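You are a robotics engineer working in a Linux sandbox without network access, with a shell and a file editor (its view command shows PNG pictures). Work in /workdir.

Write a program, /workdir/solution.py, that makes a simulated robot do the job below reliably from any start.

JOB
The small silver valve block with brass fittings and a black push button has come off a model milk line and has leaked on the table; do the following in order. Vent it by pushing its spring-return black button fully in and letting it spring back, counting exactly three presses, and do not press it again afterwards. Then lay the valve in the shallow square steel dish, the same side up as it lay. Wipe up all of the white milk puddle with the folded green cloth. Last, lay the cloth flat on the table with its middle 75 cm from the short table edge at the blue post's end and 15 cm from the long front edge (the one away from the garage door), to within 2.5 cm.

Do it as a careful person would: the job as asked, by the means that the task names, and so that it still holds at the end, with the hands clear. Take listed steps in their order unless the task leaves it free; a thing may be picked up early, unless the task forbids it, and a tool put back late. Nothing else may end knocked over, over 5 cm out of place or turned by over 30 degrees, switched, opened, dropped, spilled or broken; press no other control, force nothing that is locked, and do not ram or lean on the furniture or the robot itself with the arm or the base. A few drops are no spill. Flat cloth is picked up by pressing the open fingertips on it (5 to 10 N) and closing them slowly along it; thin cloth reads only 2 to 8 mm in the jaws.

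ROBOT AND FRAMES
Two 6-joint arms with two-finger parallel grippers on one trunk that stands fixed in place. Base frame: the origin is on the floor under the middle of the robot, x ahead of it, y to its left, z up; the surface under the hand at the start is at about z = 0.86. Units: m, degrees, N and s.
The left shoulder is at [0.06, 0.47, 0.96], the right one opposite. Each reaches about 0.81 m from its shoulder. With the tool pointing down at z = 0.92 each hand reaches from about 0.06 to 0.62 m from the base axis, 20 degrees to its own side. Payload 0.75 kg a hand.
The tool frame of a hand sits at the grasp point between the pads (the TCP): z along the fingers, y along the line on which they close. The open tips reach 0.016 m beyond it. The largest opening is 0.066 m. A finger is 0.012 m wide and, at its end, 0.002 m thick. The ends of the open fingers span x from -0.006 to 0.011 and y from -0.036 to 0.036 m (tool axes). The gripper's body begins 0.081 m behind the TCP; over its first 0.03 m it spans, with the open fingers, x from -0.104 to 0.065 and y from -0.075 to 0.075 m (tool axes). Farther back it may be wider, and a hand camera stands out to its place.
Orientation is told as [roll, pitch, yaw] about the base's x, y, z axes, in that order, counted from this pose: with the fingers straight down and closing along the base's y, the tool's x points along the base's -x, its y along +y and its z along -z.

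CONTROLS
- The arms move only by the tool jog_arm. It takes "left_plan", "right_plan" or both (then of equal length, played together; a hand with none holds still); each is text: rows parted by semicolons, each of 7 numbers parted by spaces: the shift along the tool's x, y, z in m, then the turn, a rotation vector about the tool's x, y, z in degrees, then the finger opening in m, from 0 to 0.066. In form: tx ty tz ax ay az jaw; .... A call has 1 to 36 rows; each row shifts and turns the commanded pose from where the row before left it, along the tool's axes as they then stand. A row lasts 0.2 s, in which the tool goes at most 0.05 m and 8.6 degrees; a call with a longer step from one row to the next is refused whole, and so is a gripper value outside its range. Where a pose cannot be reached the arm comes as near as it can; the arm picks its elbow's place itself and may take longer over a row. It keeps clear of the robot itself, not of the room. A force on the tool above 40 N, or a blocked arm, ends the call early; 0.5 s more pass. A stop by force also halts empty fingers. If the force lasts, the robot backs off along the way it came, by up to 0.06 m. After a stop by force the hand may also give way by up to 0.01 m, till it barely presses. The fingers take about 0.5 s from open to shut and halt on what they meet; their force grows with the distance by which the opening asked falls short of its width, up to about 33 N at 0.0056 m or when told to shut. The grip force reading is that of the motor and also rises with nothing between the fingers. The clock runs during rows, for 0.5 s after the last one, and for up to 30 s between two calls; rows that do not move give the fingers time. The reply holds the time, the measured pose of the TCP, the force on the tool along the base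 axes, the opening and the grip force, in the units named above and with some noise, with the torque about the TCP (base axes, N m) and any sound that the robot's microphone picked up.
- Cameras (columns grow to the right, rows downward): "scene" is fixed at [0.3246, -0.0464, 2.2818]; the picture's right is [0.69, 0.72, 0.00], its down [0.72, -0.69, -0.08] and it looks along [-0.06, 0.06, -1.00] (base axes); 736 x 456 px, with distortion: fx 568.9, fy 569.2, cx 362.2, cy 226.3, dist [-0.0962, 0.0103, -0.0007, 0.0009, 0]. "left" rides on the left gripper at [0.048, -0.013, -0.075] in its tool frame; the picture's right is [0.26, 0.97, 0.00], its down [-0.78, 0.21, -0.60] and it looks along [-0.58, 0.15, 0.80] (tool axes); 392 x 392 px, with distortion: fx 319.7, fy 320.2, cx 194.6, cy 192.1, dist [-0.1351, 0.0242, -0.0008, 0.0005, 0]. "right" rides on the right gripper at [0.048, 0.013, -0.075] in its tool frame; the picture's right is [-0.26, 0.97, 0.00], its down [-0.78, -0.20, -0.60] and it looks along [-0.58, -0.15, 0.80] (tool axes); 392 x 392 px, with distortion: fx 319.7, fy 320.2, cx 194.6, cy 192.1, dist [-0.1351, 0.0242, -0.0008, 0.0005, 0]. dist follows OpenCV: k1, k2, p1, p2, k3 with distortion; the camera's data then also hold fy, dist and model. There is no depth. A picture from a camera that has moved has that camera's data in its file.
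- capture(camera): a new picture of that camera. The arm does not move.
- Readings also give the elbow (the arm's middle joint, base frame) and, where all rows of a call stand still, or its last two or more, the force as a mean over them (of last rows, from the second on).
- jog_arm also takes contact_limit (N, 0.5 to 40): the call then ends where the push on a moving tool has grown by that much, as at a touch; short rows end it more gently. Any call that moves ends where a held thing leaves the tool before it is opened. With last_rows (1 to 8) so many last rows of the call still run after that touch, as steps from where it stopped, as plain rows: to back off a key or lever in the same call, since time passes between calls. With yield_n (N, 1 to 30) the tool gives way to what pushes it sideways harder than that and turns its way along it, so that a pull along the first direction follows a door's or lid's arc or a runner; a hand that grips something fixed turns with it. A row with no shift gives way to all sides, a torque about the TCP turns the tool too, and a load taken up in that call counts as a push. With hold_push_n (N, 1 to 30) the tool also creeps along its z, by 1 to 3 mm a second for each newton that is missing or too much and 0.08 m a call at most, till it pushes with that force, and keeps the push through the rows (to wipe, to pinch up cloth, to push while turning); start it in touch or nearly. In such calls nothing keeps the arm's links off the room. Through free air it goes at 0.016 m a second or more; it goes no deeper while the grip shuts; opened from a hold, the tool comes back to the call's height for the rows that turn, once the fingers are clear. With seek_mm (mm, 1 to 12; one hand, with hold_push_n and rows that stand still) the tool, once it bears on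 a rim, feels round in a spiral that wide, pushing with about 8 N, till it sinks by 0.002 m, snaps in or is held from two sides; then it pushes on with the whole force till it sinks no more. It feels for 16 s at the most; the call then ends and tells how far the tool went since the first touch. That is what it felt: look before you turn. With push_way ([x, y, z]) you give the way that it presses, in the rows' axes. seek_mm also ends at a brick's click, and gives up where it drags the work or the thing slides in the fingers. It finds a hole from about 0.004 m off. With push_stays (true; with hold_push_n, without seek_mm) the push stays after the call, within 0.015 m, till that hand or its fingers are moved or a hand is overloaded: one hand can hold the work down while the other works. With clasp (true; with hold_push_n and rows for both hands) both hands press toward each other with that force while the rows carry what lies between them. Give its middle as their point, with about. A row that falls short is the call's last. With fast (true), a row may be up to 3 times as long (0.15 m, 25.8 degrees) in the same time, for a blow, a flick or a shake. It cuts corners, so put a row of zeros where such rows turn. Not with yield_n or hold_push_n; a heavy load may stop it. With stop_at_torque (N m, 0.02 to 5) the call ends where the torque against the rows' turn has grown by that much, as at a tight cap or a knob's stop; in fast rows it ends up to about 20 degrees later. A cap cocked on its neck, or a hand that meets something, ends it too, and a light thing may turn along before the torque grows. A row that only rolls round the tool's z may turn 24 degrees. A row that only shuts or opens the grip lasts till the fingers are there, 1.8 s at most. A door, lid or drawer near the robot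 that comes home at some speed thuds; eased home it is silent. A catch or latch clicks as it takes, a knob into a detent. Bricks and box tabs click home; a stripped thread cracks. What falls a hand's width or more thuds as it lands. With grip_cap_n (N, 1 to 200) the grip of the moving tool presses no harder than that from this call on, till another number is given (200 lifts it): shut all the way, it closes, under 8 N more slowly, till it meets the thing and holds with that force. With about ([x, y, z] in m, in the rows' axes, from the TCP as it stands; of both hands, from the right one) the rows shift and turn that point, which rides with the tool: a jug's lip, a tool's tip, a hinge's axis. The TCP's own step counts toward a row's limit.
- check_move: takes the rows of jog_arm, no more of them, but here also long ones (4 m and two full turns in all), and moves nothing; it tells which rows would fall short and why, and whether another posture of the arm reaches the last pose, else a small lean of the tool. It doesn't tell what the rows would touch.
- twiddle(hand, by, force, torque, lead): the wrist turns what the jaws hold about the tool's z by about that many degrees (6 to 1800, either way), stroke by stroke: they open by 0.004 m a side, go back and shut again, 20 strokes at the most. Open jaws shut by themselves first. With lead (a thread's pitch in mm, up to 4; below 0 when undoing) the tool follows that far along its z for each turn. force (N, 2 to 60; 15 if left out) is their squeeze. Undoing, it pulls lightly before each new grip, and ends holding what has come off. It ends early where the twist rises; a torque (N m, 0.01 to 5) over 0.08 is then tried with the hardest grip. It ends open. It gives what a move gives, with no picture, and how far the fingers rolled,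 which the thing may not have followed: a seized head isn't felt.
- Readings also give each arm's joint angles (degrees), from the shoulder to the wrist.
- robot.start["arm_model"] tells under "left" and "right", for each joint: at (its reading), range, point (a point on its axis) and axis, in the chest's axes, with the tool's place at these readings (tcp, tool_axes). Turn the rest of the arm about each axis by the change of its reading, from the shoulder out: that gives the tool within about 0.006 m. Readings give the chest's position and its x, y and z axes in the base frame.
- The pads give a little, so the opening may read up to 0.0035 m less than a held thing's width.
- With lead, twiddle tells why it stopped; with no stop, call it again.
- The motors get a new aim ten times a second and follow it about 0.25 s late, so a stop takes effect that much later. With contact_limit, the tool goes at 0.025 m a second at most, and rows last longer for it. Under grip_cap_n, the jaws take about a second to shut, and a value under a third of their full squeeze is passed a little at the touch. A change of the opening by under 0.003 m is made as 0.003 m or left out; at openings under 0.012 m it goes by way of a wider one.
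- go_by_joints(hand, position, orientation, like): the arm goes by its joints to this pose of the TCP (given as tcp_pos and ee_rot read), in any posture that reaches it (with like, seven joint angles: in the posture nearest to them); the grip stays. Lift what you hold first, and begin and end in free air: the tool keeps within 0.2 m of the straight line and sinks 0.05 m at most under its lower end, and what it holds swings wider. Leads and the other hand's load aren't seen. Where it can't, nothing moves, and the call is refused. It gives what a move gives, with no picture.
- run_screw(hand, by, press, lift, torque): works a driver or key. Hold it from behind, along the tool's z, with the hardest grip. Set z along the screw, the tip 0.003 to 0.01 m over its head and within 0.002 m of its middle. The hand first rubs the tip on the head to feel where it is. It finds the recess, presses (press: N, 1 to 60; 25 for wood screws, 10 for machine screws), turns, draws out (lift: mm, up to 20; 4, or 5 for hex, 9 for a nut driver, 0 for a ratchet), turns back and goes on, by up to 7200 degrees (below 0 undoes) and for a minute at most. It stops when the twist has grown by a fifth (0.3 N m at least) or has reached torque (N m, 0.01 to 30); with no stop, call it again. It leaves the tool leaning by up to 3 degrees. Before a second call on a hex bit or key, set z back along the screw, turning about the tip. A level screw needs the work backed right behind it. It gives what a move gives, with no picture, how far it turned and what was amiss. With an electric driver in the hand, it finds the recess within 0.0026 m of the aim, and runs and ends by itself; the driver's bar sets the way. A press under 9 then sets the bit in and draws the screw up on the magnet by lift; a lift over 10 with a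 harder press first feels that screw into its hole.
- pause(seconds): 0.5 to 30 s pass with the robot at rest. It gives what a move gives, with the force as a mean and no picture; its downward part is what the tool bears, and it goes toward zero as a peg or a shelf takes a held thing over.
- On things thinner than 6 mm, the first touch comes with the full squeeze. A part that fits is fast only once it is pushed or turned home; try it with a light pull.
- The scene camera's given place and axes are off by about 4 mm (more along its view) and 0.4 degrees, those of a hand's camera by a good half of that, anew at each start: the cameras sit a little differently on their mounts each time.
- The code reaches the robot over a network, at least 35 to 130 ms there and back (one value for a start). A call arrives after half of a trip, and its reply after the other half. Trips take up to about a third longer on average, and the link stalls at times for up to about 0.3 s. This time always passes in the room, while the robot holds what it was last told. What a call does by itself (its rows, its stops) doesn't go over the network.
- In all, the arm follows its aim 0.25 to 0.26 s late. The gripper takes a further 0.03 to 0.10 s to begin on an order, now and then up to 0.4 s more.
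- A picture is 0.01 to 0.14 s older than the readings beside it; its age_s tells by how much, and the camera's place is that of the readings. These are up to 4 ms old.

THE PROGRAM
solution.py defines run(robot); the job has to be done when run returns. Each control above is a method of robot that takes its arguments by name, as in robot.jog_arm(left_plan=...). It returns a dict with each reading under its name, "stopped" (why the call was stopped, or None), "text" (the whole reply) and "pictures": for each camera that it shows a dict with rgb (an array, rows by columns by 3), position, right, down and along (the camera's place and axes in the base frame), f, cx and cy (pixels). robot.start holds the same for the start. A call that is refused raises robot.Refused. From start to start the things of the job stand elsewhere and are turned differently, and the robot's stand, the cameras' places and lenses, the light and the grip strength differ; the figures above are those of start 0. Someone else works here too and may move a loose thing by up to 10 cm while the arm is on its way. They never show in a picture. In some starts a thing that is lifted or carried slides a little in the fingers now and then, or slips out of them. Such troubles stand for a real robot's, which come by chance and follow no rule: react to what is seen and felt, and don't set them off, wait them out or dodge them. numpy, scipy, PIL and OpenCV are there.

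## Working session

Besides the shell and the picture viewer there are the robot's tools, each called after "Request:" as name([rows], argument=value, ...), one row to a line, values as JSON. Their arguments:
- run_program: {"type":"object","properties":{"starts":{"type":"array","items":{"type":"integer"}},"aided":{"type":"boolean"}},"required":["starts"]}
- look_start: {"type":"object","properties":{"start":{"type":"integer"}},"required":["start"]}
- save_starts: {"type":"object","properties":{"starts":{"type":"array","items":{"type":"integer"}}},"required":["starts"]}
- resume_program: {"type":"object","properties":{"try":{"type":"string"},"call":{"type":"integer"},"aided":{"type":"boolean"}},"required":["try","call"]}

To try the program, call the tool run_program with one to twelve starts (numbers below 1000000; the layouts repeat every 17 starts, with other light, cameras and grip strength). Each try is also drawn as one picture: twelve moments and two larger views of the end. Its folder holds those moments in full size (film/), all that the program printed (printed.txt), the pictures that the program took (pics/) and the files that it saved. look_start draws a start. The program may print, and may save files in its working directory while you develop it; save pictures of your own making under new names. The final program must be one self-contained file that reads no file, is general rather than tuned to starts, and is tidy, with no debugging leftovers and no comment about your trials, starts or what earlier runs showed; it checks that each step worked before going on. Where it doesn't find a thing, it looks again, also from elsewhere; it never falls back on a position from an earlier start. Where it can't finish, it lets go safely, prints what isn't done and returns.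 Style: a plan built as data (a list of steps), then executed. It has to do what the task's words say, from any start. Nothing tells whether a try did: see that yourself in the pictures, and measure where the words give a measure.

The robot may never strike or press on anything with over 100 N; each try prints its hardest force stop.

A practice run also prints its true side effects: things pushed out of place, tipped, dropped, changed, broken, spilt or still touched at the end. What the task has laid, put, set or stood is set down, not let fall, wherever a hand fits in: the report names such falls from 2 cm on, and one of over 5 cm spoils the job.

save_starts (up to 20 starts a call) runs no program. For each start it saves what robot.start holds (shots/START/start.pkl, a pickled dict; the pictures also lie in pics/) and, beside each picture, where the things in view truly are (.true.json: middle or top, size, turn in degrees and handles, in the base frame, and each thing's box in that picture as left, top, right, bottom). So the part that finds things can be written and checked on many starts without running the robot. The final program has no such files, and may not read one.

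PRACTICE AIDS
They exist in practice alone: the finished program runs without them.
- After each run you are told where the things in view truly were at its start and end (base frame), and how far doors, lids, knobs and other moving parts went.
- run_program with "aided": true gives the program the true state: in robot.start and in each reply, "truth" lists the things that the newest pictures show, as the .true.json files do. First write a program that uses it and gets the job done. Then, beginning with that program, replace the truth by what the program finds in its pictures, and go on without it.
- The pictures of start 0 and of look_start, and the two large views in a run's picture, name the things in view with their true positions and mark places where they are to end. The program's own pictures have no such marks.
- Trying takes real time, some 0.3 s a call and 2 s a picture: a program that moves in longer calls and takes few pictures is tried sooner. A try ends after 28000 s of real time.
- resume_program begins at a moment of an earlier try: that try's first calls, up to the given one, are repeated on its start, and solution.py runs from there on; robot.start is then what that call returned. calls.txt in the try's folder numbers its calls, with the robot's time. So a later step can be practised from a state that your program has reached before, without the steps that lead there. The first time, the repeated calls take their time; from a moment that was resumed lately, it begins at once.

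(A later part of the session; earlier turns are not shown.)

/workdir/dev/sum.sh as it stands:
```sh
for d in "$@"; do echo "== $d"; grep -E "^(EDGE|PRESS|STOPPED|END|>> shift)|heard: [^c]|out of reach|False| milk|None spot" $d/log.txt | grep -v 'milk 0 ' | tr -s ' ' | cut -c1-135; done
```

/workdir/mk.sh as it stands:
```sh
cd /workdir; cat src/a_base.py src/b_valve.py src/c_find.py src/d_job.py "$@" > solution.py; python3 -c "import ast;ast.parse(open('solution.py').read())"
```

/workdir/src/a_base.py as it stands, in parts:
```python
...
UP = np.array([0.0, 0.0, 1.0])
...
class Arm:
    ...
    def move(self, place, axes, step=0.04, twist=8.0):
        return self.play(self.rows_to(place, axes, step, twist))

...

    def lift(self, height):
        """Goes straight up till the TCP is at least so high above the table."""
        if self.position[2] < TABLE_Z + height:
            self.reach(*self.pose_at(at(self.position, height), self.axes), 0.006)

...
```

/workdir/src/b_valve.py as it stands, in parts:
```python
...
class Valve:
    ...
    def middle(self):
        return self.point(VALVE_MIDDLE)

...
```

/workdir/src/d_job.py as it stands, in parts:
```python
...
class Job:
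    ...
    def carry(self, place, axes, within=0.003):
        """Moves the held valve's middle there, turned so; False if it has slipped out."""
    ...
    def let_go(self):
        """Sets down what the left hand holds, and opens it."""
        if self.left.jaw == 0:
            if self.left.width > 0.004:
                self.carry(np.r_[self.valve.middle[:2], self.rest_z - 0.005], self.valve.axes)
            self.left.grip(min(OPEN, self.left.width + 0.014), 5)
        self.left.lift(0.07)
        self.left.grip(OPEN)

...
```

View /tmp/a.png

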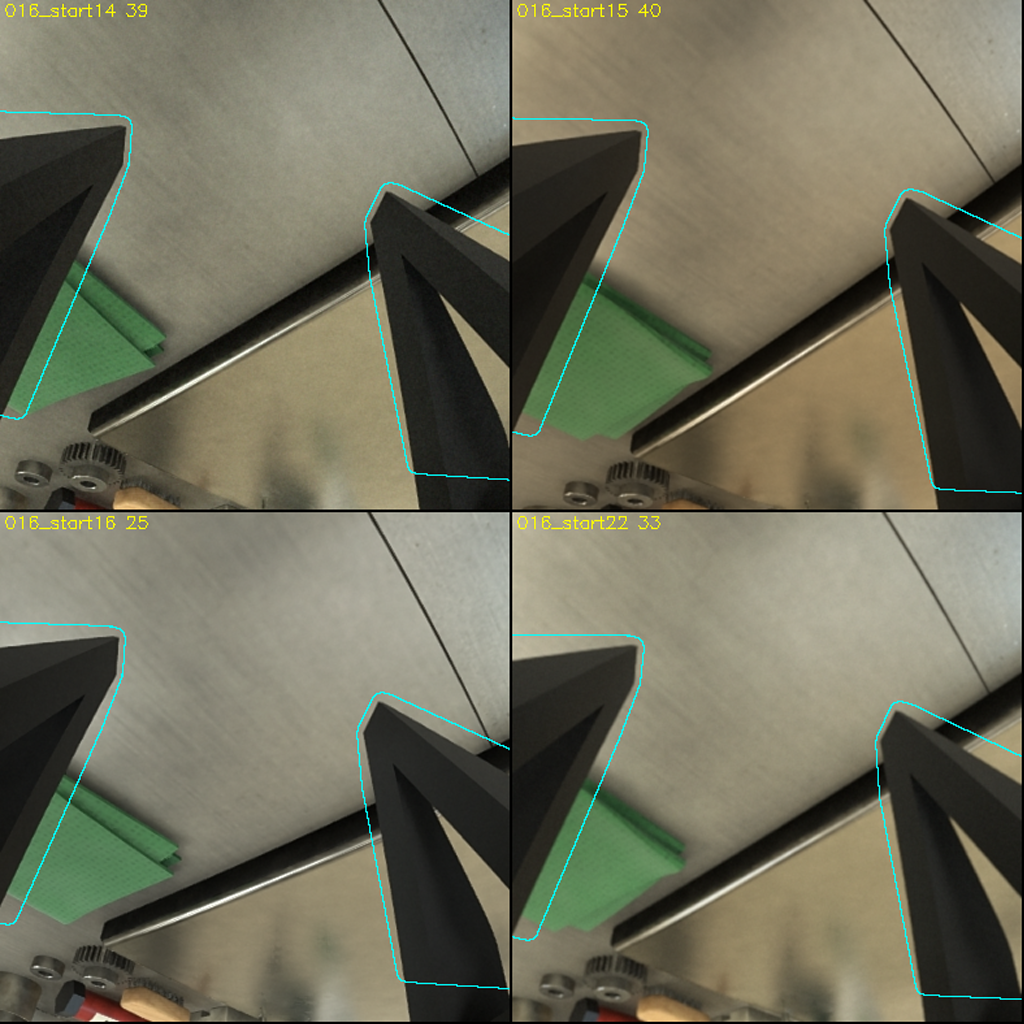

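```bash
cd /workdir && python3 - <<'E'
f='src/a_base.py'; s=open(f).read()
s=s.replace('''    def lift(self''','''    def set_down(self, drop):
        """Sinks straight down by at most so much, till what it holds rests on something."""
        lowest = self.position[2] - drop
        for _ in range(16):
            left = self.position[2] - lowest
            if left < 0 or self.force[2] > 7 + 500 * left or not self.move(self.aim - 0.004 * UP, self.aim_axes):
                return

    def lift(self''')
open(f,'w').write(s)
f='src/d_job.py'; s=open(f).read()
s=s.replace("self.carry(np.r_[self.valve.middle[:2], self.rest_z - 0.005], self.valve.axes)","self.left.set_down(self.valve.middle[2] - self.rest_z + 0.005)")
open(f,'w').write(s)
E
for s in 14 15 16 22; do echo $s; grep -E '^  cloth|slide_cloth' runs/016_start$s/log.txt | sed 's/array//g; s/, \[0.1[0-9]*, 0.1[0-9]*, 0.0[0-9]*\]//' | tr -s ' '| cut -c1-150; done;  awk '/slide_cloth/{n++} n>=2' runs/016_start22/log.txt | grep 'mv r' | tr -s ' ' | sed 's/ w .*//' | head -22
```

```text
14
 cloth 34 (([ 0.3268, -0.2223]), ([0.1303, 0.837 ]), '-18.2 0.92') [[0.325, -0.217, 0.87], 162.0]
>> slide_cloth 244.7 [[0.15, 0.8]]
 cloth 36 (([ 0.3415, -0.1896]), ([0.145 , 0.8044]), '-13.3 0.92') [[0.339, -0.184, 0.87], 166.0]
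>> slide_cloth 276.7 [[0.18, 0.8], [0.18, 0.623], [0.18, 0.713], [0.18, 0.623], [0.18, 0.8]]
 cloth 38 (([ 0.3683, -0.1855]), ([0.1718, 0.8006]), '-9.1 0.92') [[0.366, -0.18, 0.87], 171.0]
>> slide_cloth 340.2 [[0.15, 0.75]]
 cloth 41 (([ 0.3447, -0.1346]), ([0.1482, 0.7495]), '-1.5 0.91') [[0.342, -0.129, 0.87], 178.0]
15
 cloth 35 (([ 0.3114, -0.2523]), ([0.1229, 0.8208]), '-9.4 0.89') [[0.317, -0.254, 0.87], 80.0]
>> slide_cloth 233.9 [[0.15, 0.796]]
 cloth 37 (([ 0.3423, -0.2269]), ([0.1538, 0.7954]), '-4.0 0.89') [[0.348, -0.228, 0.87], 86.0]
>> slide_cloth 264.5 [[0.18, 0.796], [0.18, 0.623], [0.18, 0.713], [0.18, 0.623], [0.18, 0.796]]
 cloth 39 (([ 0.3721, -0.224 ]), ([0.1836, 0.7925]), '-1.6 0.89') [[0.378, -0.225, 0.87], 88.0]
>> slide_cloth 333.0 [[0.15, 0.75]]
 cloth 42 (([ 0.3407, -0.1786]), ([0.1522, 0.7471]), '0.3 0.88') [[0.346, -0.179, 0.87], 90.0]
16
 cloth 20 (([ 0.3969, -0.2718]), ([0.1633, 0.8397]), '-2.5 0.88') [[0.402, -0.273, 0.87], 177.0]
>> slide_cloth 153.2 [[0.15, 0.795]]
 cloth 22 (([ 0.3859, -0.2275]), ([0.1519, 0.7956]), '-0.7 0.88') [[0.39, -0.228, 0.87], 179.0]
>> slide_cloth 184.4 [[0.18, 0.795], [0.18, 0.619], [0.18, 0.709], [0.18, 0.619], [0.18, 0.795]]
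 cloth 24 (([ 0.4106, -0.2257]), ([0.1767, 0.7935]), '2.2 0.88') [[0.415, -0.226, 0.87], -178.0]
>> slide_cloth 247.7 [[0.15, 0.75]]
 cloth 27 (([ 0.3863, -0.1829]), ([0.1521, 0.751 ]), '-0.7 0.88') [[0.391, -0.183, 0.87], 179.0]
22
 cloth 28 (([ 0.2848, -0.2867]), ([0.0943, 0.9052]), '-13.9 0.91') [[0.289, -0.296, 0.87], 76.0]
>> slide_cloth 182.4 [[0.15, 0.794]]
 cloth 30 (([ 0.3406, -0.1775]), ([0.1505, 0.7962]), '-0.7 0.91') [[0.346, -0.185, 0.87], 89.0]
>> slide_cloth 217.6 [[0.18, 0.794], [0.18, 0.619], [0.18, 0.709], [0.18, 0.619], [0.18, 0.794]]
 cloth 32 (([ 0.3662, -0.1736]), ([0.1761, 0.7924]), '-0.5 0.91') [[0.372, -0.181, 0.87], 89.0]
>> slide_cloth 280.7 [[0.15, 0.75]]
 cloth 35 (([ 0.3424, -0.1334]), ([0.1524, 0.7521]), '-0.1 0.90') [[0.348, -0.14, 0.87], 89.0]
 mv r 220.3 n 10 push None [ 231.2 -674.9 1082.3] [ 1.3 1.3 -50.2] lag [ 2.3 -2. 17.7] F [-8.5 9.1 -9.1]
 mv r 222.9 n 10 push None [ 324.7 -471. 1086.1] [ 1.1 0.2 -0.2] lag [ 5.2 0.9 13.9] F [-12.4 -0.2 -8.2]
 mv r 225.8 n 12 push None [ 337.4 -178.9 954.7] [ 0. -5.9 55.7] lag [4. 2.5 9.5] F [-10.1 -11. -2.1]
 mv r 227.4 n 5 push None [ 344.5 -170.7 923.3] [-0.2 -6.9 56. ] lag [ 0.9 -3.2 4.5] F [2.8 4.1 7.5]
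 mv r 228.8 n 4 push None [ 342.7 -176. 913.6] [ 0. -6.1 56.1] lag [-0.4 -3.6 5.1] F [2.3 3.5 5.3]
 mv r 231.1 n 8 push 7 [ 342.9 -176. 897.5] [ 0. -6.2 56.2] lag [-0.6 -3.6 0. ] F [ 1.3 1.9 13.7]
 mv r 233.2 n 8 push 7 [ 343.1 -175.5 893.7] [ 0.1 -6.4 56.1] lag [-0.8 -4.1 0. ] F [ 1.4 2.3 11.5]
 mv r 235.4 n 8 push 7 [ 365.7 -170.3 891.6] [ 0.4 -6.6 57.1] lag [ 6.2 -6.3 0. ] F [-16.9 -10.7 12.3]
 mv r 242.4 n 32 push 7 [382.1 -5.1 895.8] [-0.3 -6.9 57.1] lag [-3.8 1.3 0. ] F [-14.5 -24.1 13.1]
 mv r 246.3 n 17 push 7 [366. -75. 895.5] [ 0.4 -7.2 56. ] lag [ 2.7 -11.2 0. ] F [10.8 19.5 13.5]
 mv r 250.1 n 16 push 7 [379.6 -10.4 896. ] [-0.4 -7. 56.9] lag [-4.8 1.7 0. ] F [-11.1 -23.3 12.8]
 mv r 256.9 n 31 push 7 [ 367.9 -159.6 894. ] [ 0.4 -7.2 56. ] lag [ 0.1 -11.2 0. ] F [10.7 16.5 13.5]
 mv r 258.6 n 6 push 7 [ 370.8 -171.5 893.5] [ 0.6 -7.1 56.1] lag [ 2. -12.1 0. ] F [ 7.5 16.2 13. ]
 mv r 259.6 n 2 push None [ 370.5 -171.2 894.2] [-0. -6.7 56.3] lag [ 0.3 -0.3 -0.7] F [ -9.5 -10.2 7.2]
 mv r 261.4 n 6 push None [ 367.2 -174.9 920.1] [ 0.6 -3.5 56.5] lag [ 3.6 3.4 23.2] F [ -1.1 -3.3 -10.4]
 mv r 262.9 n 5 push None [ 371.6 -170.2 944.1] [ 0.1 -6.7 56.4] lag [ 2.5 2.4 23.1] F [-0.3 -1. -8.9]
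 mv r 265.9 n 12 push None [ 330. -470.7 1081.2] [0.8 1.1 0.2] lag [-0.1 0.6 18.8] F [ -0.7 1.1 -10.6]
 mv r 268.5 n 10 push None [ 231. -674.7 1082.3] [ 1.2 1. -49.5] lag [ 2.5 -2.2 17.7] F [-6. 10.2 -7.9]
 mv r 271.1 n 10 push None [ 13.1 -736. 1079.5] [ 0.8 2.1 -99.5] lag [-0.1 0. 20.5] F [ 3. 11.1 -8.1]
 mv r 291.8 n 10 push None [ 229.7 -675.9 1081.5] [ 1.4 1.4 -50.3] lag [ 3.8 -1. 18.5] F [-7.4 9.4 -7.6]
 mv r 294.4 n 10 push None [ 324.9 -471.3 1086.9] [1. 0.2 0. ] lag [ 5. 1.2 13.1] F [-11.7 -1.1 -9.2]
 mv r 297.4 n 12 push None [ 364.2 -172.7 955.1] [ 0.2 0.2 49.5] lag [3.9 1.4 8.9] F [-10.9 -12.5 -2.6]
```

```bash
cd /workdir && sh mk.sh dev/spy.py
```

```text
(no output)
```

Request:
run_program(starts=[52,53,54,55,59,60,62,63], aided=true)

```text
start 52: the program ran to its end; ended at 277 s after 166 calls; force stops 0; side effects: none; picture: runs/017_start52/film.png
truly, at the start (base frame, m): black valve button middle [0.325, 0.094, 0.876], slid to -0.0 (shut 0.0, open 0.004); push-button air valve middle [0.291, 0.106, 0.874], turned 79.0 degrees; weigh dish top [0.245, 0.276, 0.864], turned 5.0 degrees; folded cleaning cloth middle [0.317, -0.261, 0.87], turned -78.0 degrees; table front strip top [0.325, -0.17, 0.86], turned -90.0 degrees; square weighing dish middle [0.245, 0.276, 0.866], turned 5.0 degrees; steel spur gear middle [0.525, -0.305, 0.874], turned -90.0 degrees; set-screw shaft collar middle [0.5, -0.38, 0.867], turned -90.0 degrees; scrubbing brush middle [0.615, -0.315, 0.877], turned -8.0 degrees; push-type grease gun middle [0.622, -0.405, 0.879], turned 2.0 degrees; tin with rust-guard oil middle [0.515, -0.495, 0.882], turned -90.0 degrees; bearing inner ring middle [0.621, 0.263, 0.892], turned to 0.0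 degrees (shut 0.0, open 360.0); black pillow block bearing middle [0.623, 0.263, 0.893], turned -90.0 degrees
truly, at the end (base frame, m): black valve button middle [0.268, 0.25, 0.88], slid to -0.0 (shut 0.0, open 0.004); push-button air valve middle [0.242, 0.275, 0.878], turned 53.0 degrees; weigh dish top [0.245, 0.276, 0.864], turned 5.0 degrees; folded cleaning cloth middle [0.346, -0.14, 0.87], turned -92.0 degrees; table front strip top [0.325, -0.17, 0.86], turned -90.0 degrees
truly, parts that move: black valve button slides from 0 (shut) to 4 (open) mm: -0 at the start, -0 to 4 on the way, -0 at the end; bearing inner ring turns from 0 (shut) to 360 (open) degrees: 0 at the start, 0 to 0 on the way, 0 at the end; grease gun nozzle slides from 0 (shut) to 14 (open) mm: -0 at the start, -0 to -0 on the way, -0 at the end
Done: look over the table.
Done: press the button three times.
Done: lay the valve in the dish.
Done: wipe up the milk.
Done: lay the cloth in its place.
t 276.9 clicks 3

start 53: the program ran to its end; ended at 317 s after 198 calls; force stops 0; side effects: none; picture: runs/017_start53/film.png
truly, at the start (base frame, m): black valve button middle [0.356, 0.156, 0.876], slid to -0.0 (shut 0.0, open 0.004); push-button air valve middle [0.386, 0.138, 0.874], turned -114.0 degrees; weigh dish top [0.349, 0.378, 0.864], turned 97.0 degrees; folded cleaning cloth middle [0.272, -0.272, 0.87], turned -49.0 degrees; table front strip top [0.325, -0.17, 0.86], turned -90.0 degrees; square weighing dish middle [0.349, 0.378, 0.866], turned 97.0 degrees; bearing inner ring middle [0.621, 0.263, 0.892], turned to 0.0 degrees (shut 0.0, open 360.0); black pillow block bearing middle [0.623, 0.263, 0.893], turned -90.0 degrees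; steel spur gear middle [0.525, -0.305, 0.874], turned -90.0 degrees; set-screw shaft collar middle [0.5, -0.38, 0.867], turned -90.0 degrees; dark v-belt sheave middle [0.605, 0.402, 0.872], turned -90.0 degrees
truly, at the end (base frame, m): black valve button middle [0.321, 0.401, 0.88], slid to -0.0 (shut 0.0, open 0.004); push-button air valve middle [0.346, 0.375, 0.878], turned -128.0 degrees; weigh dish top [0.349, 0.378, 0.864], turned 97.0 degrees; folded cleaning cloth middle [0.335, -0.131, 0.87], turned -89.0 degrees; table front strip top [0.325, -0.17, 0.86], turned -90.0 degrees
truly, parts that move: black valve button slides from 0 (shut) to 4 (open) mm: -0 at the start, -0 to 4 on the way, -0 at the end; bearing inner ring turns from 0 (shut) to 360 (open) degrees: 0 at the start, 0 to 0 on the way, 0 at the end; long puller jaw turns from -4 (shut) to 45 (open) degrees: -0 at the start, -0 to -0 on the way, -0 at the end; short puller jaw turns from -4 (shut) to 45 (open) degrees: -0 at the start, -0 to -0 on the way, -0 at the end; puller forcing screw turns from 0 (shut) to 6912 (open) degrees: 1440 at the start, 1440 to 1440 on the way, 1440 at the end; grease gun nozzle slides from 0 (shut) to 14 (open) mm: -0 at the start, -0 to -0 on the way, -0 at the end
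Done: look over the table.
Done: press the button three times.
Done: lay the valve in the dish.
Done: wipe up the milk.
Done: lay the cloth in its place.
t 317.0 clicks 3

start 54: the program ran to its end; ended at 326 s after 183 calls; force stops 0; side effects: none; picture: runs/017_start54/film.png
truly, at the start (base frame, m): black valve button middle [0.235, 0.04, 0.876], slid to -0.0 (shut 0.0, open 0.004); push-button air valve middle [0.249, 0.073, 0.874], turned -15.0 degrees; weigh dish top [0.4, 0.301, 0.864], turned -176.0 degrees; folded cleaning cloth middle [0.342, -0.203, 0.87], turned -125.0 degrees; table front strip top [0.325, -0.17, 0.86], turned -90.0 degrees; square weighing dish middle [0.4, 0.301, 0.866], turned -176.0 degrees; bearing inner ring middle [0.621, 0.263, 0.892], turned to 0.0 degrees (shut 0.0, open 360.0); black pillow block bearing middle [0.623, 0.263, 0.893], turned -90.0 degrees; steel spur gear middle [0.525, -0.305, 0.874], turned -90.0 degrees; dark v-belt sheave middle [0.605, 0.402, 0.872], turned -90.0 degrees; set-screw shaft collar middle [0.5, -0.38, 0.867], turned -90.0 degrees
truly, at the end (base frame, m): black valve button middle [0.379, 0.272, 0.88], slid to -0.0 (shut 0.0, open 0.004); push-button air valve middle [0.407, 0.294, 0.878], turned -43.0 degrees; weigh dish top [0.4, 0.301, 0.864], turned -176.0 degrees; folded cleaning cloth middle [0.332, -0.129, 0.87], turned -94.0 degrees; table front strip top [0.325, -0.17, 0.86], turned -90.0 degrees
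truly, parts that move: black valve button slides from 0 (shut) to 4 (open) mm: -0 at the start, -0 to 4 on the way, -0 at the end; bearing inner ring turns from 0 (shut) to 360 (open) degrees: 0 at the start, 0 to 0 on the way, 0 at the end; long puller jaw turns from -4 (shut) to 45 (open) degrees: -0 at the start, -0 to -0 on the way, -0 at the end; short puller jaw turns from -4 (shut) to 45 (open) degrees: -0 at the start, -0 to -0 on the way, -0 at the end; puller forcing screw turns from 0 (shut) to 6912 (open) degrees: 1440 at the start, 1440 to 1440 on the way, 1440 at the end; grease gun nozzle slides from 0 (shut) to 14 (open) mm: -0 at the start, -0 to -0 on the way, -0 at the end
Done: look over the table.
Done: press the button three times.
Done: lay the valve in the dish.
Done: wipe up the milk.
Done: lay the cloth in its place.
t 326.0 clicks 3

start 55: the program ran to its end; ended at 308 s after 186 calls; force stops 0; side effects: none; picture: runs/017_start55/film.png
truly, at the start (base frame, m): black valve button middle [0.288, 0.068, 0.876], slid to -0.0 (shut 0.0, open 0.004); push-button air valve middle [0.305, 0.1, 0.874], turned -20.0 degrees; weigh dish top [0.321, 0.321, 0.864], turned 174.0 degrees; folded cleaning cloth middle [0.321, -0.264, 0.87], turned 110.0 degrees; table front strip top [0.325, -0.22, 0.86], turned -90.0 degrees; square weighing dish middle [0.321, 0.321, 0.866], turned 174.0 degrees; steel spur gear middle [0.525, -0.355, 0.874], turned -90.0 degrees; bearing inner ring middle [0.621, 0.213, 0.892], turned to 0.0 degrees (shut 0.0, open 360.0); black pillow block bearing middle [0.623, 0.213, 0.893], turned -90.0 degrees; set-screw shaft collar middle [0.5, -0.43, 0.867], turned -90.0 degrees; dark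 v-belt sheave middle [0.605, 0.352, 0.872], turned -90.0 degrees; scrubbing brush middle [0.615, -0.365, 0.877], turned -8.0 degrees; polished stepped shaft middle [0.672, 0.327, 0.873], turned -90.0 degrees; push-type grease gun middle [0.621, -0.455, 0.879], turned 2.0 degrees
truly, at the end (base frame, m): black valve button middle [0.293, 0.297, 0.88], slid to -0.0 (shut 0.0, open 0.004); push-button air valve middle [0.324, 0.314, 0.878], turned -53.0 degrees; weigh dish top [0.321, 0.321, 0.864], turned 174.0 degrees; folded cleaning cloth middle [0.345, -0.18, 0.87], turned 89.0 degrees; table front strip top [0.325, -0.22, 0.86], turned -90.0 degrees
truly, parts that move: black valve button slides from 0 (shut) to 4 (open) mm: -0 at the start, -0 to 4 on the way, -0 at the end; bearing inner ring turns from 0 (shut) to 360 (open) degrees: 0 at the start, 0 to 0 on the way, 0 at the end; long puller jaw turns from -4 (shut) to 45 (open) degrees: -0 at the start, -0 to -0 on the way, -0 at the end; short puller jaw turns from -4 (shut) to 45 (open) degrees: -0 at the start, -0 to -0 on the way, -0 at the end; grease gun nozzle slides from 0 (shut) to 14 (open) mm: -0 at the start, -0 to -0 on the way, -0 at the end
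Done: look over the table.
Done: press the button three times.
Done: lay the valve in the dish.
Done: wipe up the milk.
Done: lay the cloth in its place.
t 307.6 clicks 3

start 59: the program ran to its end; ended at 359 s after 211 calls; force stops 0; side effects: none; picture: runs/017_start59/film.png
truly, at the start (base frame, m): black valve button middle [0.415, 0.174, 0.876], slid to -0.0 (shut 0.0, open 0.004); push-button air valve middle [0.401, 0.141, 0.874], turned 164.0 degrees; weigh dish top [0.401, 0.341, 0.864], turned 60.0 degrees; folded cleaning cloth middle [0.378, -0.241, 0.87], turned 18.0 degrees; table front strip top [0.375, -0.22, 0.86], turned -90.0 degrees; square weighing dish middle [0.401, 0.341, 0.866], turned 60.0 degrees; bearing inner ring middle [0.671, 0.213, 0.892], turned to 0.0 degrees (shut 0.0, open 360.0); black pillow block bearing middle [0.673, 0.213, 0.893], turned -90.0 degrees; dark v-belt sheave middle [0.654, 0.352, 0.872], turned -90.0 degrees; steel spur gear middle [0.575, -0.355, 0.874], turned -90.0 degrees
truly, at the end (base frame, m): black valve button middle [0.437, 0.352, 0.88], slid to -0.0 (shut 0.0, open 0.004); push-button air valve middle [0.402, 0.348, 0.878], turned 105.0 degrees; weigh dish top [0.401, 0.341, 0.864], turned 60.0 degrees; folded cleaning cloth middle [0.386, -0.176, 0.87], turned 0.0 degrees; table front strip top [0.375, -0.22, 0.86], turned -90.0 degrees
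truly, parts that move: black valve button slides from 0 (shut) to 4 (open) mm: -0 at the start, -0 to 4 on the way, -0 at the end; bearing inner ring turns from 0 (shut) to 360 (open) degrees: 0 at the start, 0 to 0 on the way, 0 at the end; long puller jaw turns from -4 (shut) to 45 (open) degrees: -0 at the start, -0 to -0 on the way, -0 at the end; short puller jaw turns from -4 (shut) to 45 (open) degrees: -0 at the start, -0 to -0 on the way, -0 at the end
Done: look over the table.
Done: press the button three times.
Done: lay the valve in the dish.
Done: wipe up the milk.
Done: lay the cloth in its place.
t 359.3 clicks 3

start 60: the program ran to its end; ended at 395 s after 243 calls; force stops 0; side effects: none; picture: runs/017_start60/film.png
truly, at the start (base frame, m): black valve button middle [0.306, -0.004, 0.876], slid to -0.0 (shut 0.0, open 0.004); push-button air valve middle [0.271, 0.004, 0.874], turned 85.0 degrees; weigh dish top [0.412, 0.341, 0.864], turned 73.0 degrees; folded cleaning cloth middle [0.322, -0.22, 0.87], turned 50.0 degrees; table front strip top [0.325, -0.17, 0.86], turned -90.0 degrees; steel spur gear middle [0.525, -0.305, 0.874], turned -90.0 degrees; set-screw shaft collar middle [0.5, -0.38, 0.867], turned -90.0 degrees; square weighing dish middle [0.412, 0.341, 0.866], turned 73.0 degrees; scrubbing brush middle [0.615, -0.315, 0.877], turned -8.0 degrees; push-type grease gun middle [0.622, -0.405, 0.879], turned 2.0 degrees; tin with rust-guard oil middle [0.515, -0.495, 0.882], turned -90.0 degrees; bearing inner ring middle [0.621, 0.263, 0.892], turned to 0.0 degrees (shut 0.0, open 360.0); black pillow block bearing middle [0.623, 0.263, 0.893], turned -90.0 degrees
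truly, at the end (base frame, m): black valve button middle [0.434, 0.306, 0.88], slid to -0.0 (shut 0.0, open 0.004); push-button air valve middle [0.422, 0.339, 0.878], turned 27.0 degrees; weigh dish top [0.412, 0.341, 0.864], turned 73.0 degrees; folded cleaning cloth middle [0.338, -0.137, 0.87], turned 84.0 degrees; table front strip top [0.325, -0.17, 0.86], turned -90.0 degrees
truly, parts that move: black valve button slides from 0 (shut) to 4 (open) mm: -0 at the start, -0 to 4 on the way, -0 at the end; bearing inner ring turns from 0 (shut) to 360 (open) degrees: 0 at the start, 0 to 0 on the way, 0 at the end; long puller jaw turns from -4 (shut) to 45 (open) degrees: -0 at the start, -0 to -0 on the way, -0 at the end; short puller jaw turns from -4 (shut) to 45 (open) degrees: -0 at the start, -0 to -0 on the way, -0 at the end; grease gun nozzle slides from 0 (shut) to 14 (open) mm: -0 at the start, -0 to -0 on the way, -0 at the end
Done: look over the table.
Done: press the button three times.
Done: lay the valve in the dish.
Done: wipe up the milk.
Done: lay the cloth in its place.
t 394.5 clicks 3

start 62: the program ran to its end; ended at 312 s after 190 calls; force stops 0; side effects: none; picture: runs/017_start62/film.png
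truly, at the start (base frame, m): black valve button middle [0.394, 0.149, 0.876], slid to -0.0 (shut 0.0, open 0.004); push-button air valve middle [0.386, 0.184, 0.874], turned 20.0 degrees; weigh dish top [0.381, 0.324, 0.864], turned 143.0 degrees; folded cleaning cloth middle [0.337, -0.139, 0.87], turned -63.0 degrees; table front strip top [0.375, -0.12, 0.86], turned -90.0 degrees; square weighing dish middle [0.381, 0.324, 0.866], turned 143.0 degrees; steel spur gear middle [0.575, -0.255, 0.874], turned -90.0 degrees; set-screw shaft collar middle [0.55, -0.33, 0.867], turned -90.0 degrees; bearing inner ring middle [0.671, 0.313, 0.892], turned to 0.0 degrees (shut 0.0, open 360.0); black pillow block bearing middle [0.673, 0.313, 0.893], turned -90.0 degrees; scrubbing brush middle [0.665, -0.265, 0.877], turned -8.0 degrees; dark v-belt sheave middle [0.654, 0.452, 0.872], turned -90.0 degrees; push-type grease gun middle [0.672, -0.355, 0.879], turned 2.0 degrees
truly, at the end (base frame, m): black valve button middle [0.416, 0.331, 0.88], slid to -0.0 (shut 0.0, open 0.004); push-button air valve middle [0.381, 0.331, 0.878], turned 97.0 degrees; weigh dish top [0.374, 0.326, 0.864], turned 144.0 degrees; folded cleaning cloth middle [0.391, -0.089, 0.87], turned -88.0 degrees; table front strip top [0.375, -0.12, 0.86], turned -90.0 degrees
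truly, parts that move: black valve button slides from 0 (shut) to 4 (open) mm: -0 at the start, -0 to 4 on the way, -0 at the end; bearing inner ring turns from 0 (shut) to 360 (open) degrees: 0 at the start, 0 to 0 on the way, 0 at the end; long puller jaw turns from -4 (shut) to 45 (open) degrees: -0 at the start, -0 to -0 on the way, -0 at the end; short puller jaw turns from -4 (shut) to 45 (open) degrees: -0 at the start, -0 to -0 on the way, -0 at the end
Done: look over the table.
Done: press the button three times.
Done: lay the valve in the dish.
Done: wipe up the milk.
Done: lay the cloth in its place.
t 312.1 clicks 3

start 63: the program ran to its end; ended at 436 s after 242 calls; force stops 0; side effects: none; picture: runs/017_start63/film.png
truly, at the start (base frame, m): weigh dish top [0.315, 0.311, 0.864], turned 26.0 degrees; folded cleaning cloth middle [0.326, -0.266, 0.87], turned 171.0 degrees; table front strip top [0.325, -0.12, 0.86], turned -90.0 degrees; square weighing dish middle [0.315, 0.311, 0.866], turned 26.0 degrees; steel spur gear middle [0.525, -0.255, 0.874], turned -90.0 degrees; set-screw shaft collar middle [0.5, -0.33, 0.867], turned -90.0 degrees; scrubbing brush middle [0.615, -0.265, 0.877], turned -8.0 degrees; bearing inner ring middle [0.621, 0.313, 0.892], turned to 0.0 degrees (shut 0.0, open 360.0); push-type grease gun middle [0.622, -0.355, 0.879], turned 2.0 degrees; black pillow block bearing middle [0.623, 0.313, 0.893], turned -90.0 degrees
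truly, at the end (base frame, m): black valve button middle [0.353, 0.302, 0.88], slid to -0.0 (shut 0.0, open 0.004); push-button air valve middle [0.322, 0.319, 0.878], turned 70.0 degrees; weigh dish top [0.315, 0.311, 0.864], turned 26.0 degrees; folded cleaning cloth middle [0.341, -0.09, 0.87], turned 178.0 degrees; table front strip top [0.325, -0.12, 0.86], turned -90.0 degrees; square weighing dish middle [0.315, 0.311, 0.866], turned 26.0 degrees
truly, parts that move: bearing inner ring turns from 0 (shut) to 360 (open) degrees: 0 at the start, 0 to 0 on the way, 0 at the end; black valve button slides from 0 (shut) to 4 (open) mm: -0 at the start, -0 to 4 on the way, -0 at the end
Done: look over the table.
Done: press the button three times.
Done: lay the valve in the dish.
Done: wipe up the milk.
Done: lay the cloth in its place.
t 435.9 clicks 3
```

```bash
cd /workdir && ls runs | tail -20 && sh dev/sum.sh runs/017_* | head -150
```

```text
015_start12
015_start14
015_start15
015_start16
015_start2
015_start22
015_start3
015_start4
016_start14
016_start15
016_start16
016_start22
017_start52
017_start53
017_start54
017_start55
017_start59
017_start60
017_start62
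017_start63
== runs/017_start52
PRESS 1 looks 5 pad [39.9 22.1 6.4] [ -0.2 -0.7 -108.9] w (0.0508, 32.4) drift [-8. -2.] -9 pic 4
PRESS 1 looks 4 pad [39.8 22.5 6.7] [ -0.4 -0.6 -108.9] w (0.05, 32.8) drift [-6. -0.] -15 pic 8
PRESS 1 looks 5 pad [39.8 22.4 6.9] [ -0.4 -0.5 -108.7] w (0.0496, 32.7) drift [-5. -1.] -17 pic 13
 milk 27 []
END 276.9 clicks 3 0 ('cloth', [6.0, -10.0], 'valve', 49, 0.878, 0)
== runs/017_start53
PRESS 1 looks 7 pad [41.1 21.7 6.2] [ 0.3 -0.4 -108.9] w (0.0489, 28.4) drift [-6. 1.] -13 pic 6
PRESS 1 looks 7 pad [41.1 21.7 7.1] [ -0. -0.5 -108.9] w (0.049, 28.7) drift [-5. 1.] -14 pic 13
PRESS 1 looks 6 pad [40.6 21.4 7.6] [ -0.1 -0. -108.7] w (0.0492, 28.6) drift [-5. 1.] -13 pic 19
 milk 32 []
END 317.0 clicks 3 0 ('cloth', [-5.0, -1.0], 'valve', 43, 0.878, 0)
== runs/017_start54
PRESS 1 looks 5 pad [39.8 22.2 8. ] [ 0.2 0.3 -109.1] w (0.0491, 29.0) drift [-5. 2.] -12 pic 5
PRESS 1 looks 5 pad [39.6 23.1 8.4] [ 1. 0.2 -108.8] w (0.0482, 29.6) drift [-7. 2.] -14 pic 10
PRESS 1 looks 5 pad [40.4 22.7 8. ] [ 0.2 0.1 71.2] w (0.0496, 29.1) drift [-5. 3.] -12 pic 15
 shows_cloth 26 False
 milk 31 []
END 326.0 clicks 3 0 ('cloth', [-8.0, 1.0], 'valve', 44, 0.878, 0)
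== runs/017_start55
PRESS 1 looks 6 pad [40.9 21.6 8.7] [ 0. 0.1 -109. ] w (0.0507, 27.3) drift [-4. 1.] -12 pic 5
PRESS 1 looks 6 pad [41.4 22.4 7.7] [-0.1 -0.2 71.4] w (0.0498, 27.9) drift [-5. 2.] -11 pic 11
PRESS 1 looks 6 pad [40.3 23. 7.9] [-1.4 -0. 70.9] w (0.0498, 27.9) drift [-6. 2.] -12 pic 17
 milk 30 []
END 307.6 clicks 3 0 ('cloth', [5.0, 0.0], 'valve', 41, 0.878, 0)
== runs/017_start59
PRESS 1 looks 5 pad [40.4 21.7 6.1] [ 0. -1.3 -108.5] w (0.0494, 26.8) drift [-5. 2.] -10 pic 4
PRESS 1 looks 5 pad [41.2 21.6 9.5] [ 0.2 0.4 -109.2] w (0.0499, 23.5) drift [-5. 0.] -12 pic 9
PRESS 1 looks 4 pad [40.2 21.5 6.3] [ -0.1 -0.8 -108.9] w (0.0499, 25.5) drift [-5. 1.] -10 pic 13
STOPPED 131.5 stopped in row 7 (left hand): the held thing left the tool; the commanded pose is now the measured one
<< valve_is_in_dish False
 milk 31 []
END 359.3 clicks 3 0 ('cloth', [-4.0, 4.0], 'valve', 41, 0.878, 0)
== runs/017_start60
PRESS 1 looks 6 pad [40.1 23.3 8.1] [ 0.2 0. -109.1] w (0.0491, 20.0) drift [-5. 2.] -12 pic 5
PRESS 1 looks 6 pad [40.5 22.9 8.1] [ 0.4 0.1 -109.2] w (0.0491, 21.5) drift [-5. 1.] -12 pic 11
PRESS 1 looks 5 pad [41.2 22.4 6. ] [ -0.1 -0.1 -109.3] w (0.0499, 22.7) drift [-4. 0.] -10 pic 16
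STOPPED 150.4 stopped in row 7 (left hand): the held thing left the tool; the commanded pose is now the measured one
<< valve_is_in_dish False
 shows_cloth 33 False
 milk 38 []
END 394.5 clicks 3 0 ('cloth', [-2.0, -7.0], 'valve', 43, 0.878, 0)
== runs/017_start62
PRESS 1 looks 6 pad [40.3 22.4 7.1] [ 0.6 0.1 -109.3] w (0.0496, 32.1) drift [-5. 0.] -11 pic 5
PRESS 1 looks 5 pad [41.7 22.9 10.2] [ -0.9 0.5 -108.9] w (0.0493, 32.3) drift [-4. 1.] -11 pic 10
PRESS 1 looks 6 pad [41.1 22.7 8.1] [ -0.3 0.1 -109.2] w (0.049, 31.9) drift [-4. 2.] -14 pic 16
 milk 30 []
END 312.1 clicks 3 0 ('cloth', [1.0, -9.0], 'valve', 43, 0.878, 0)
== runs/017_start63
 milk 3 []
 milk 4 [(101, [0.369, 0.072])]
 milk 5 [(1317, [0.382, 0.038])]
PRESS 1 looks 4 pad [40.7 22.4 6.8] [ -0.5 -0.2 -108.9] w (0.0495, 18.8) drift [-5. 1.] -11 pic 9
<< lies_handy False
<< close_in False
>> shift_valve 64.8
PRESS 1 looks 11 pad [41. 22.3 7.1] [ 0.1 -0.3 -109.1] w (0.0495, 20.9) drift [-6. -1.] -11 pic 20
PRESS 1 looks 4 pad [40. 22.7 7.6] [ 0.3 0.4 -109. ] w (0.0493, 20.4) drift [-5. 0.] -11 pic 24
 milk 43 []
END 435.9 clicks 3 0 ('cloth', [1.0, -10.0], 'valve', 42, 0.878, 0)
```

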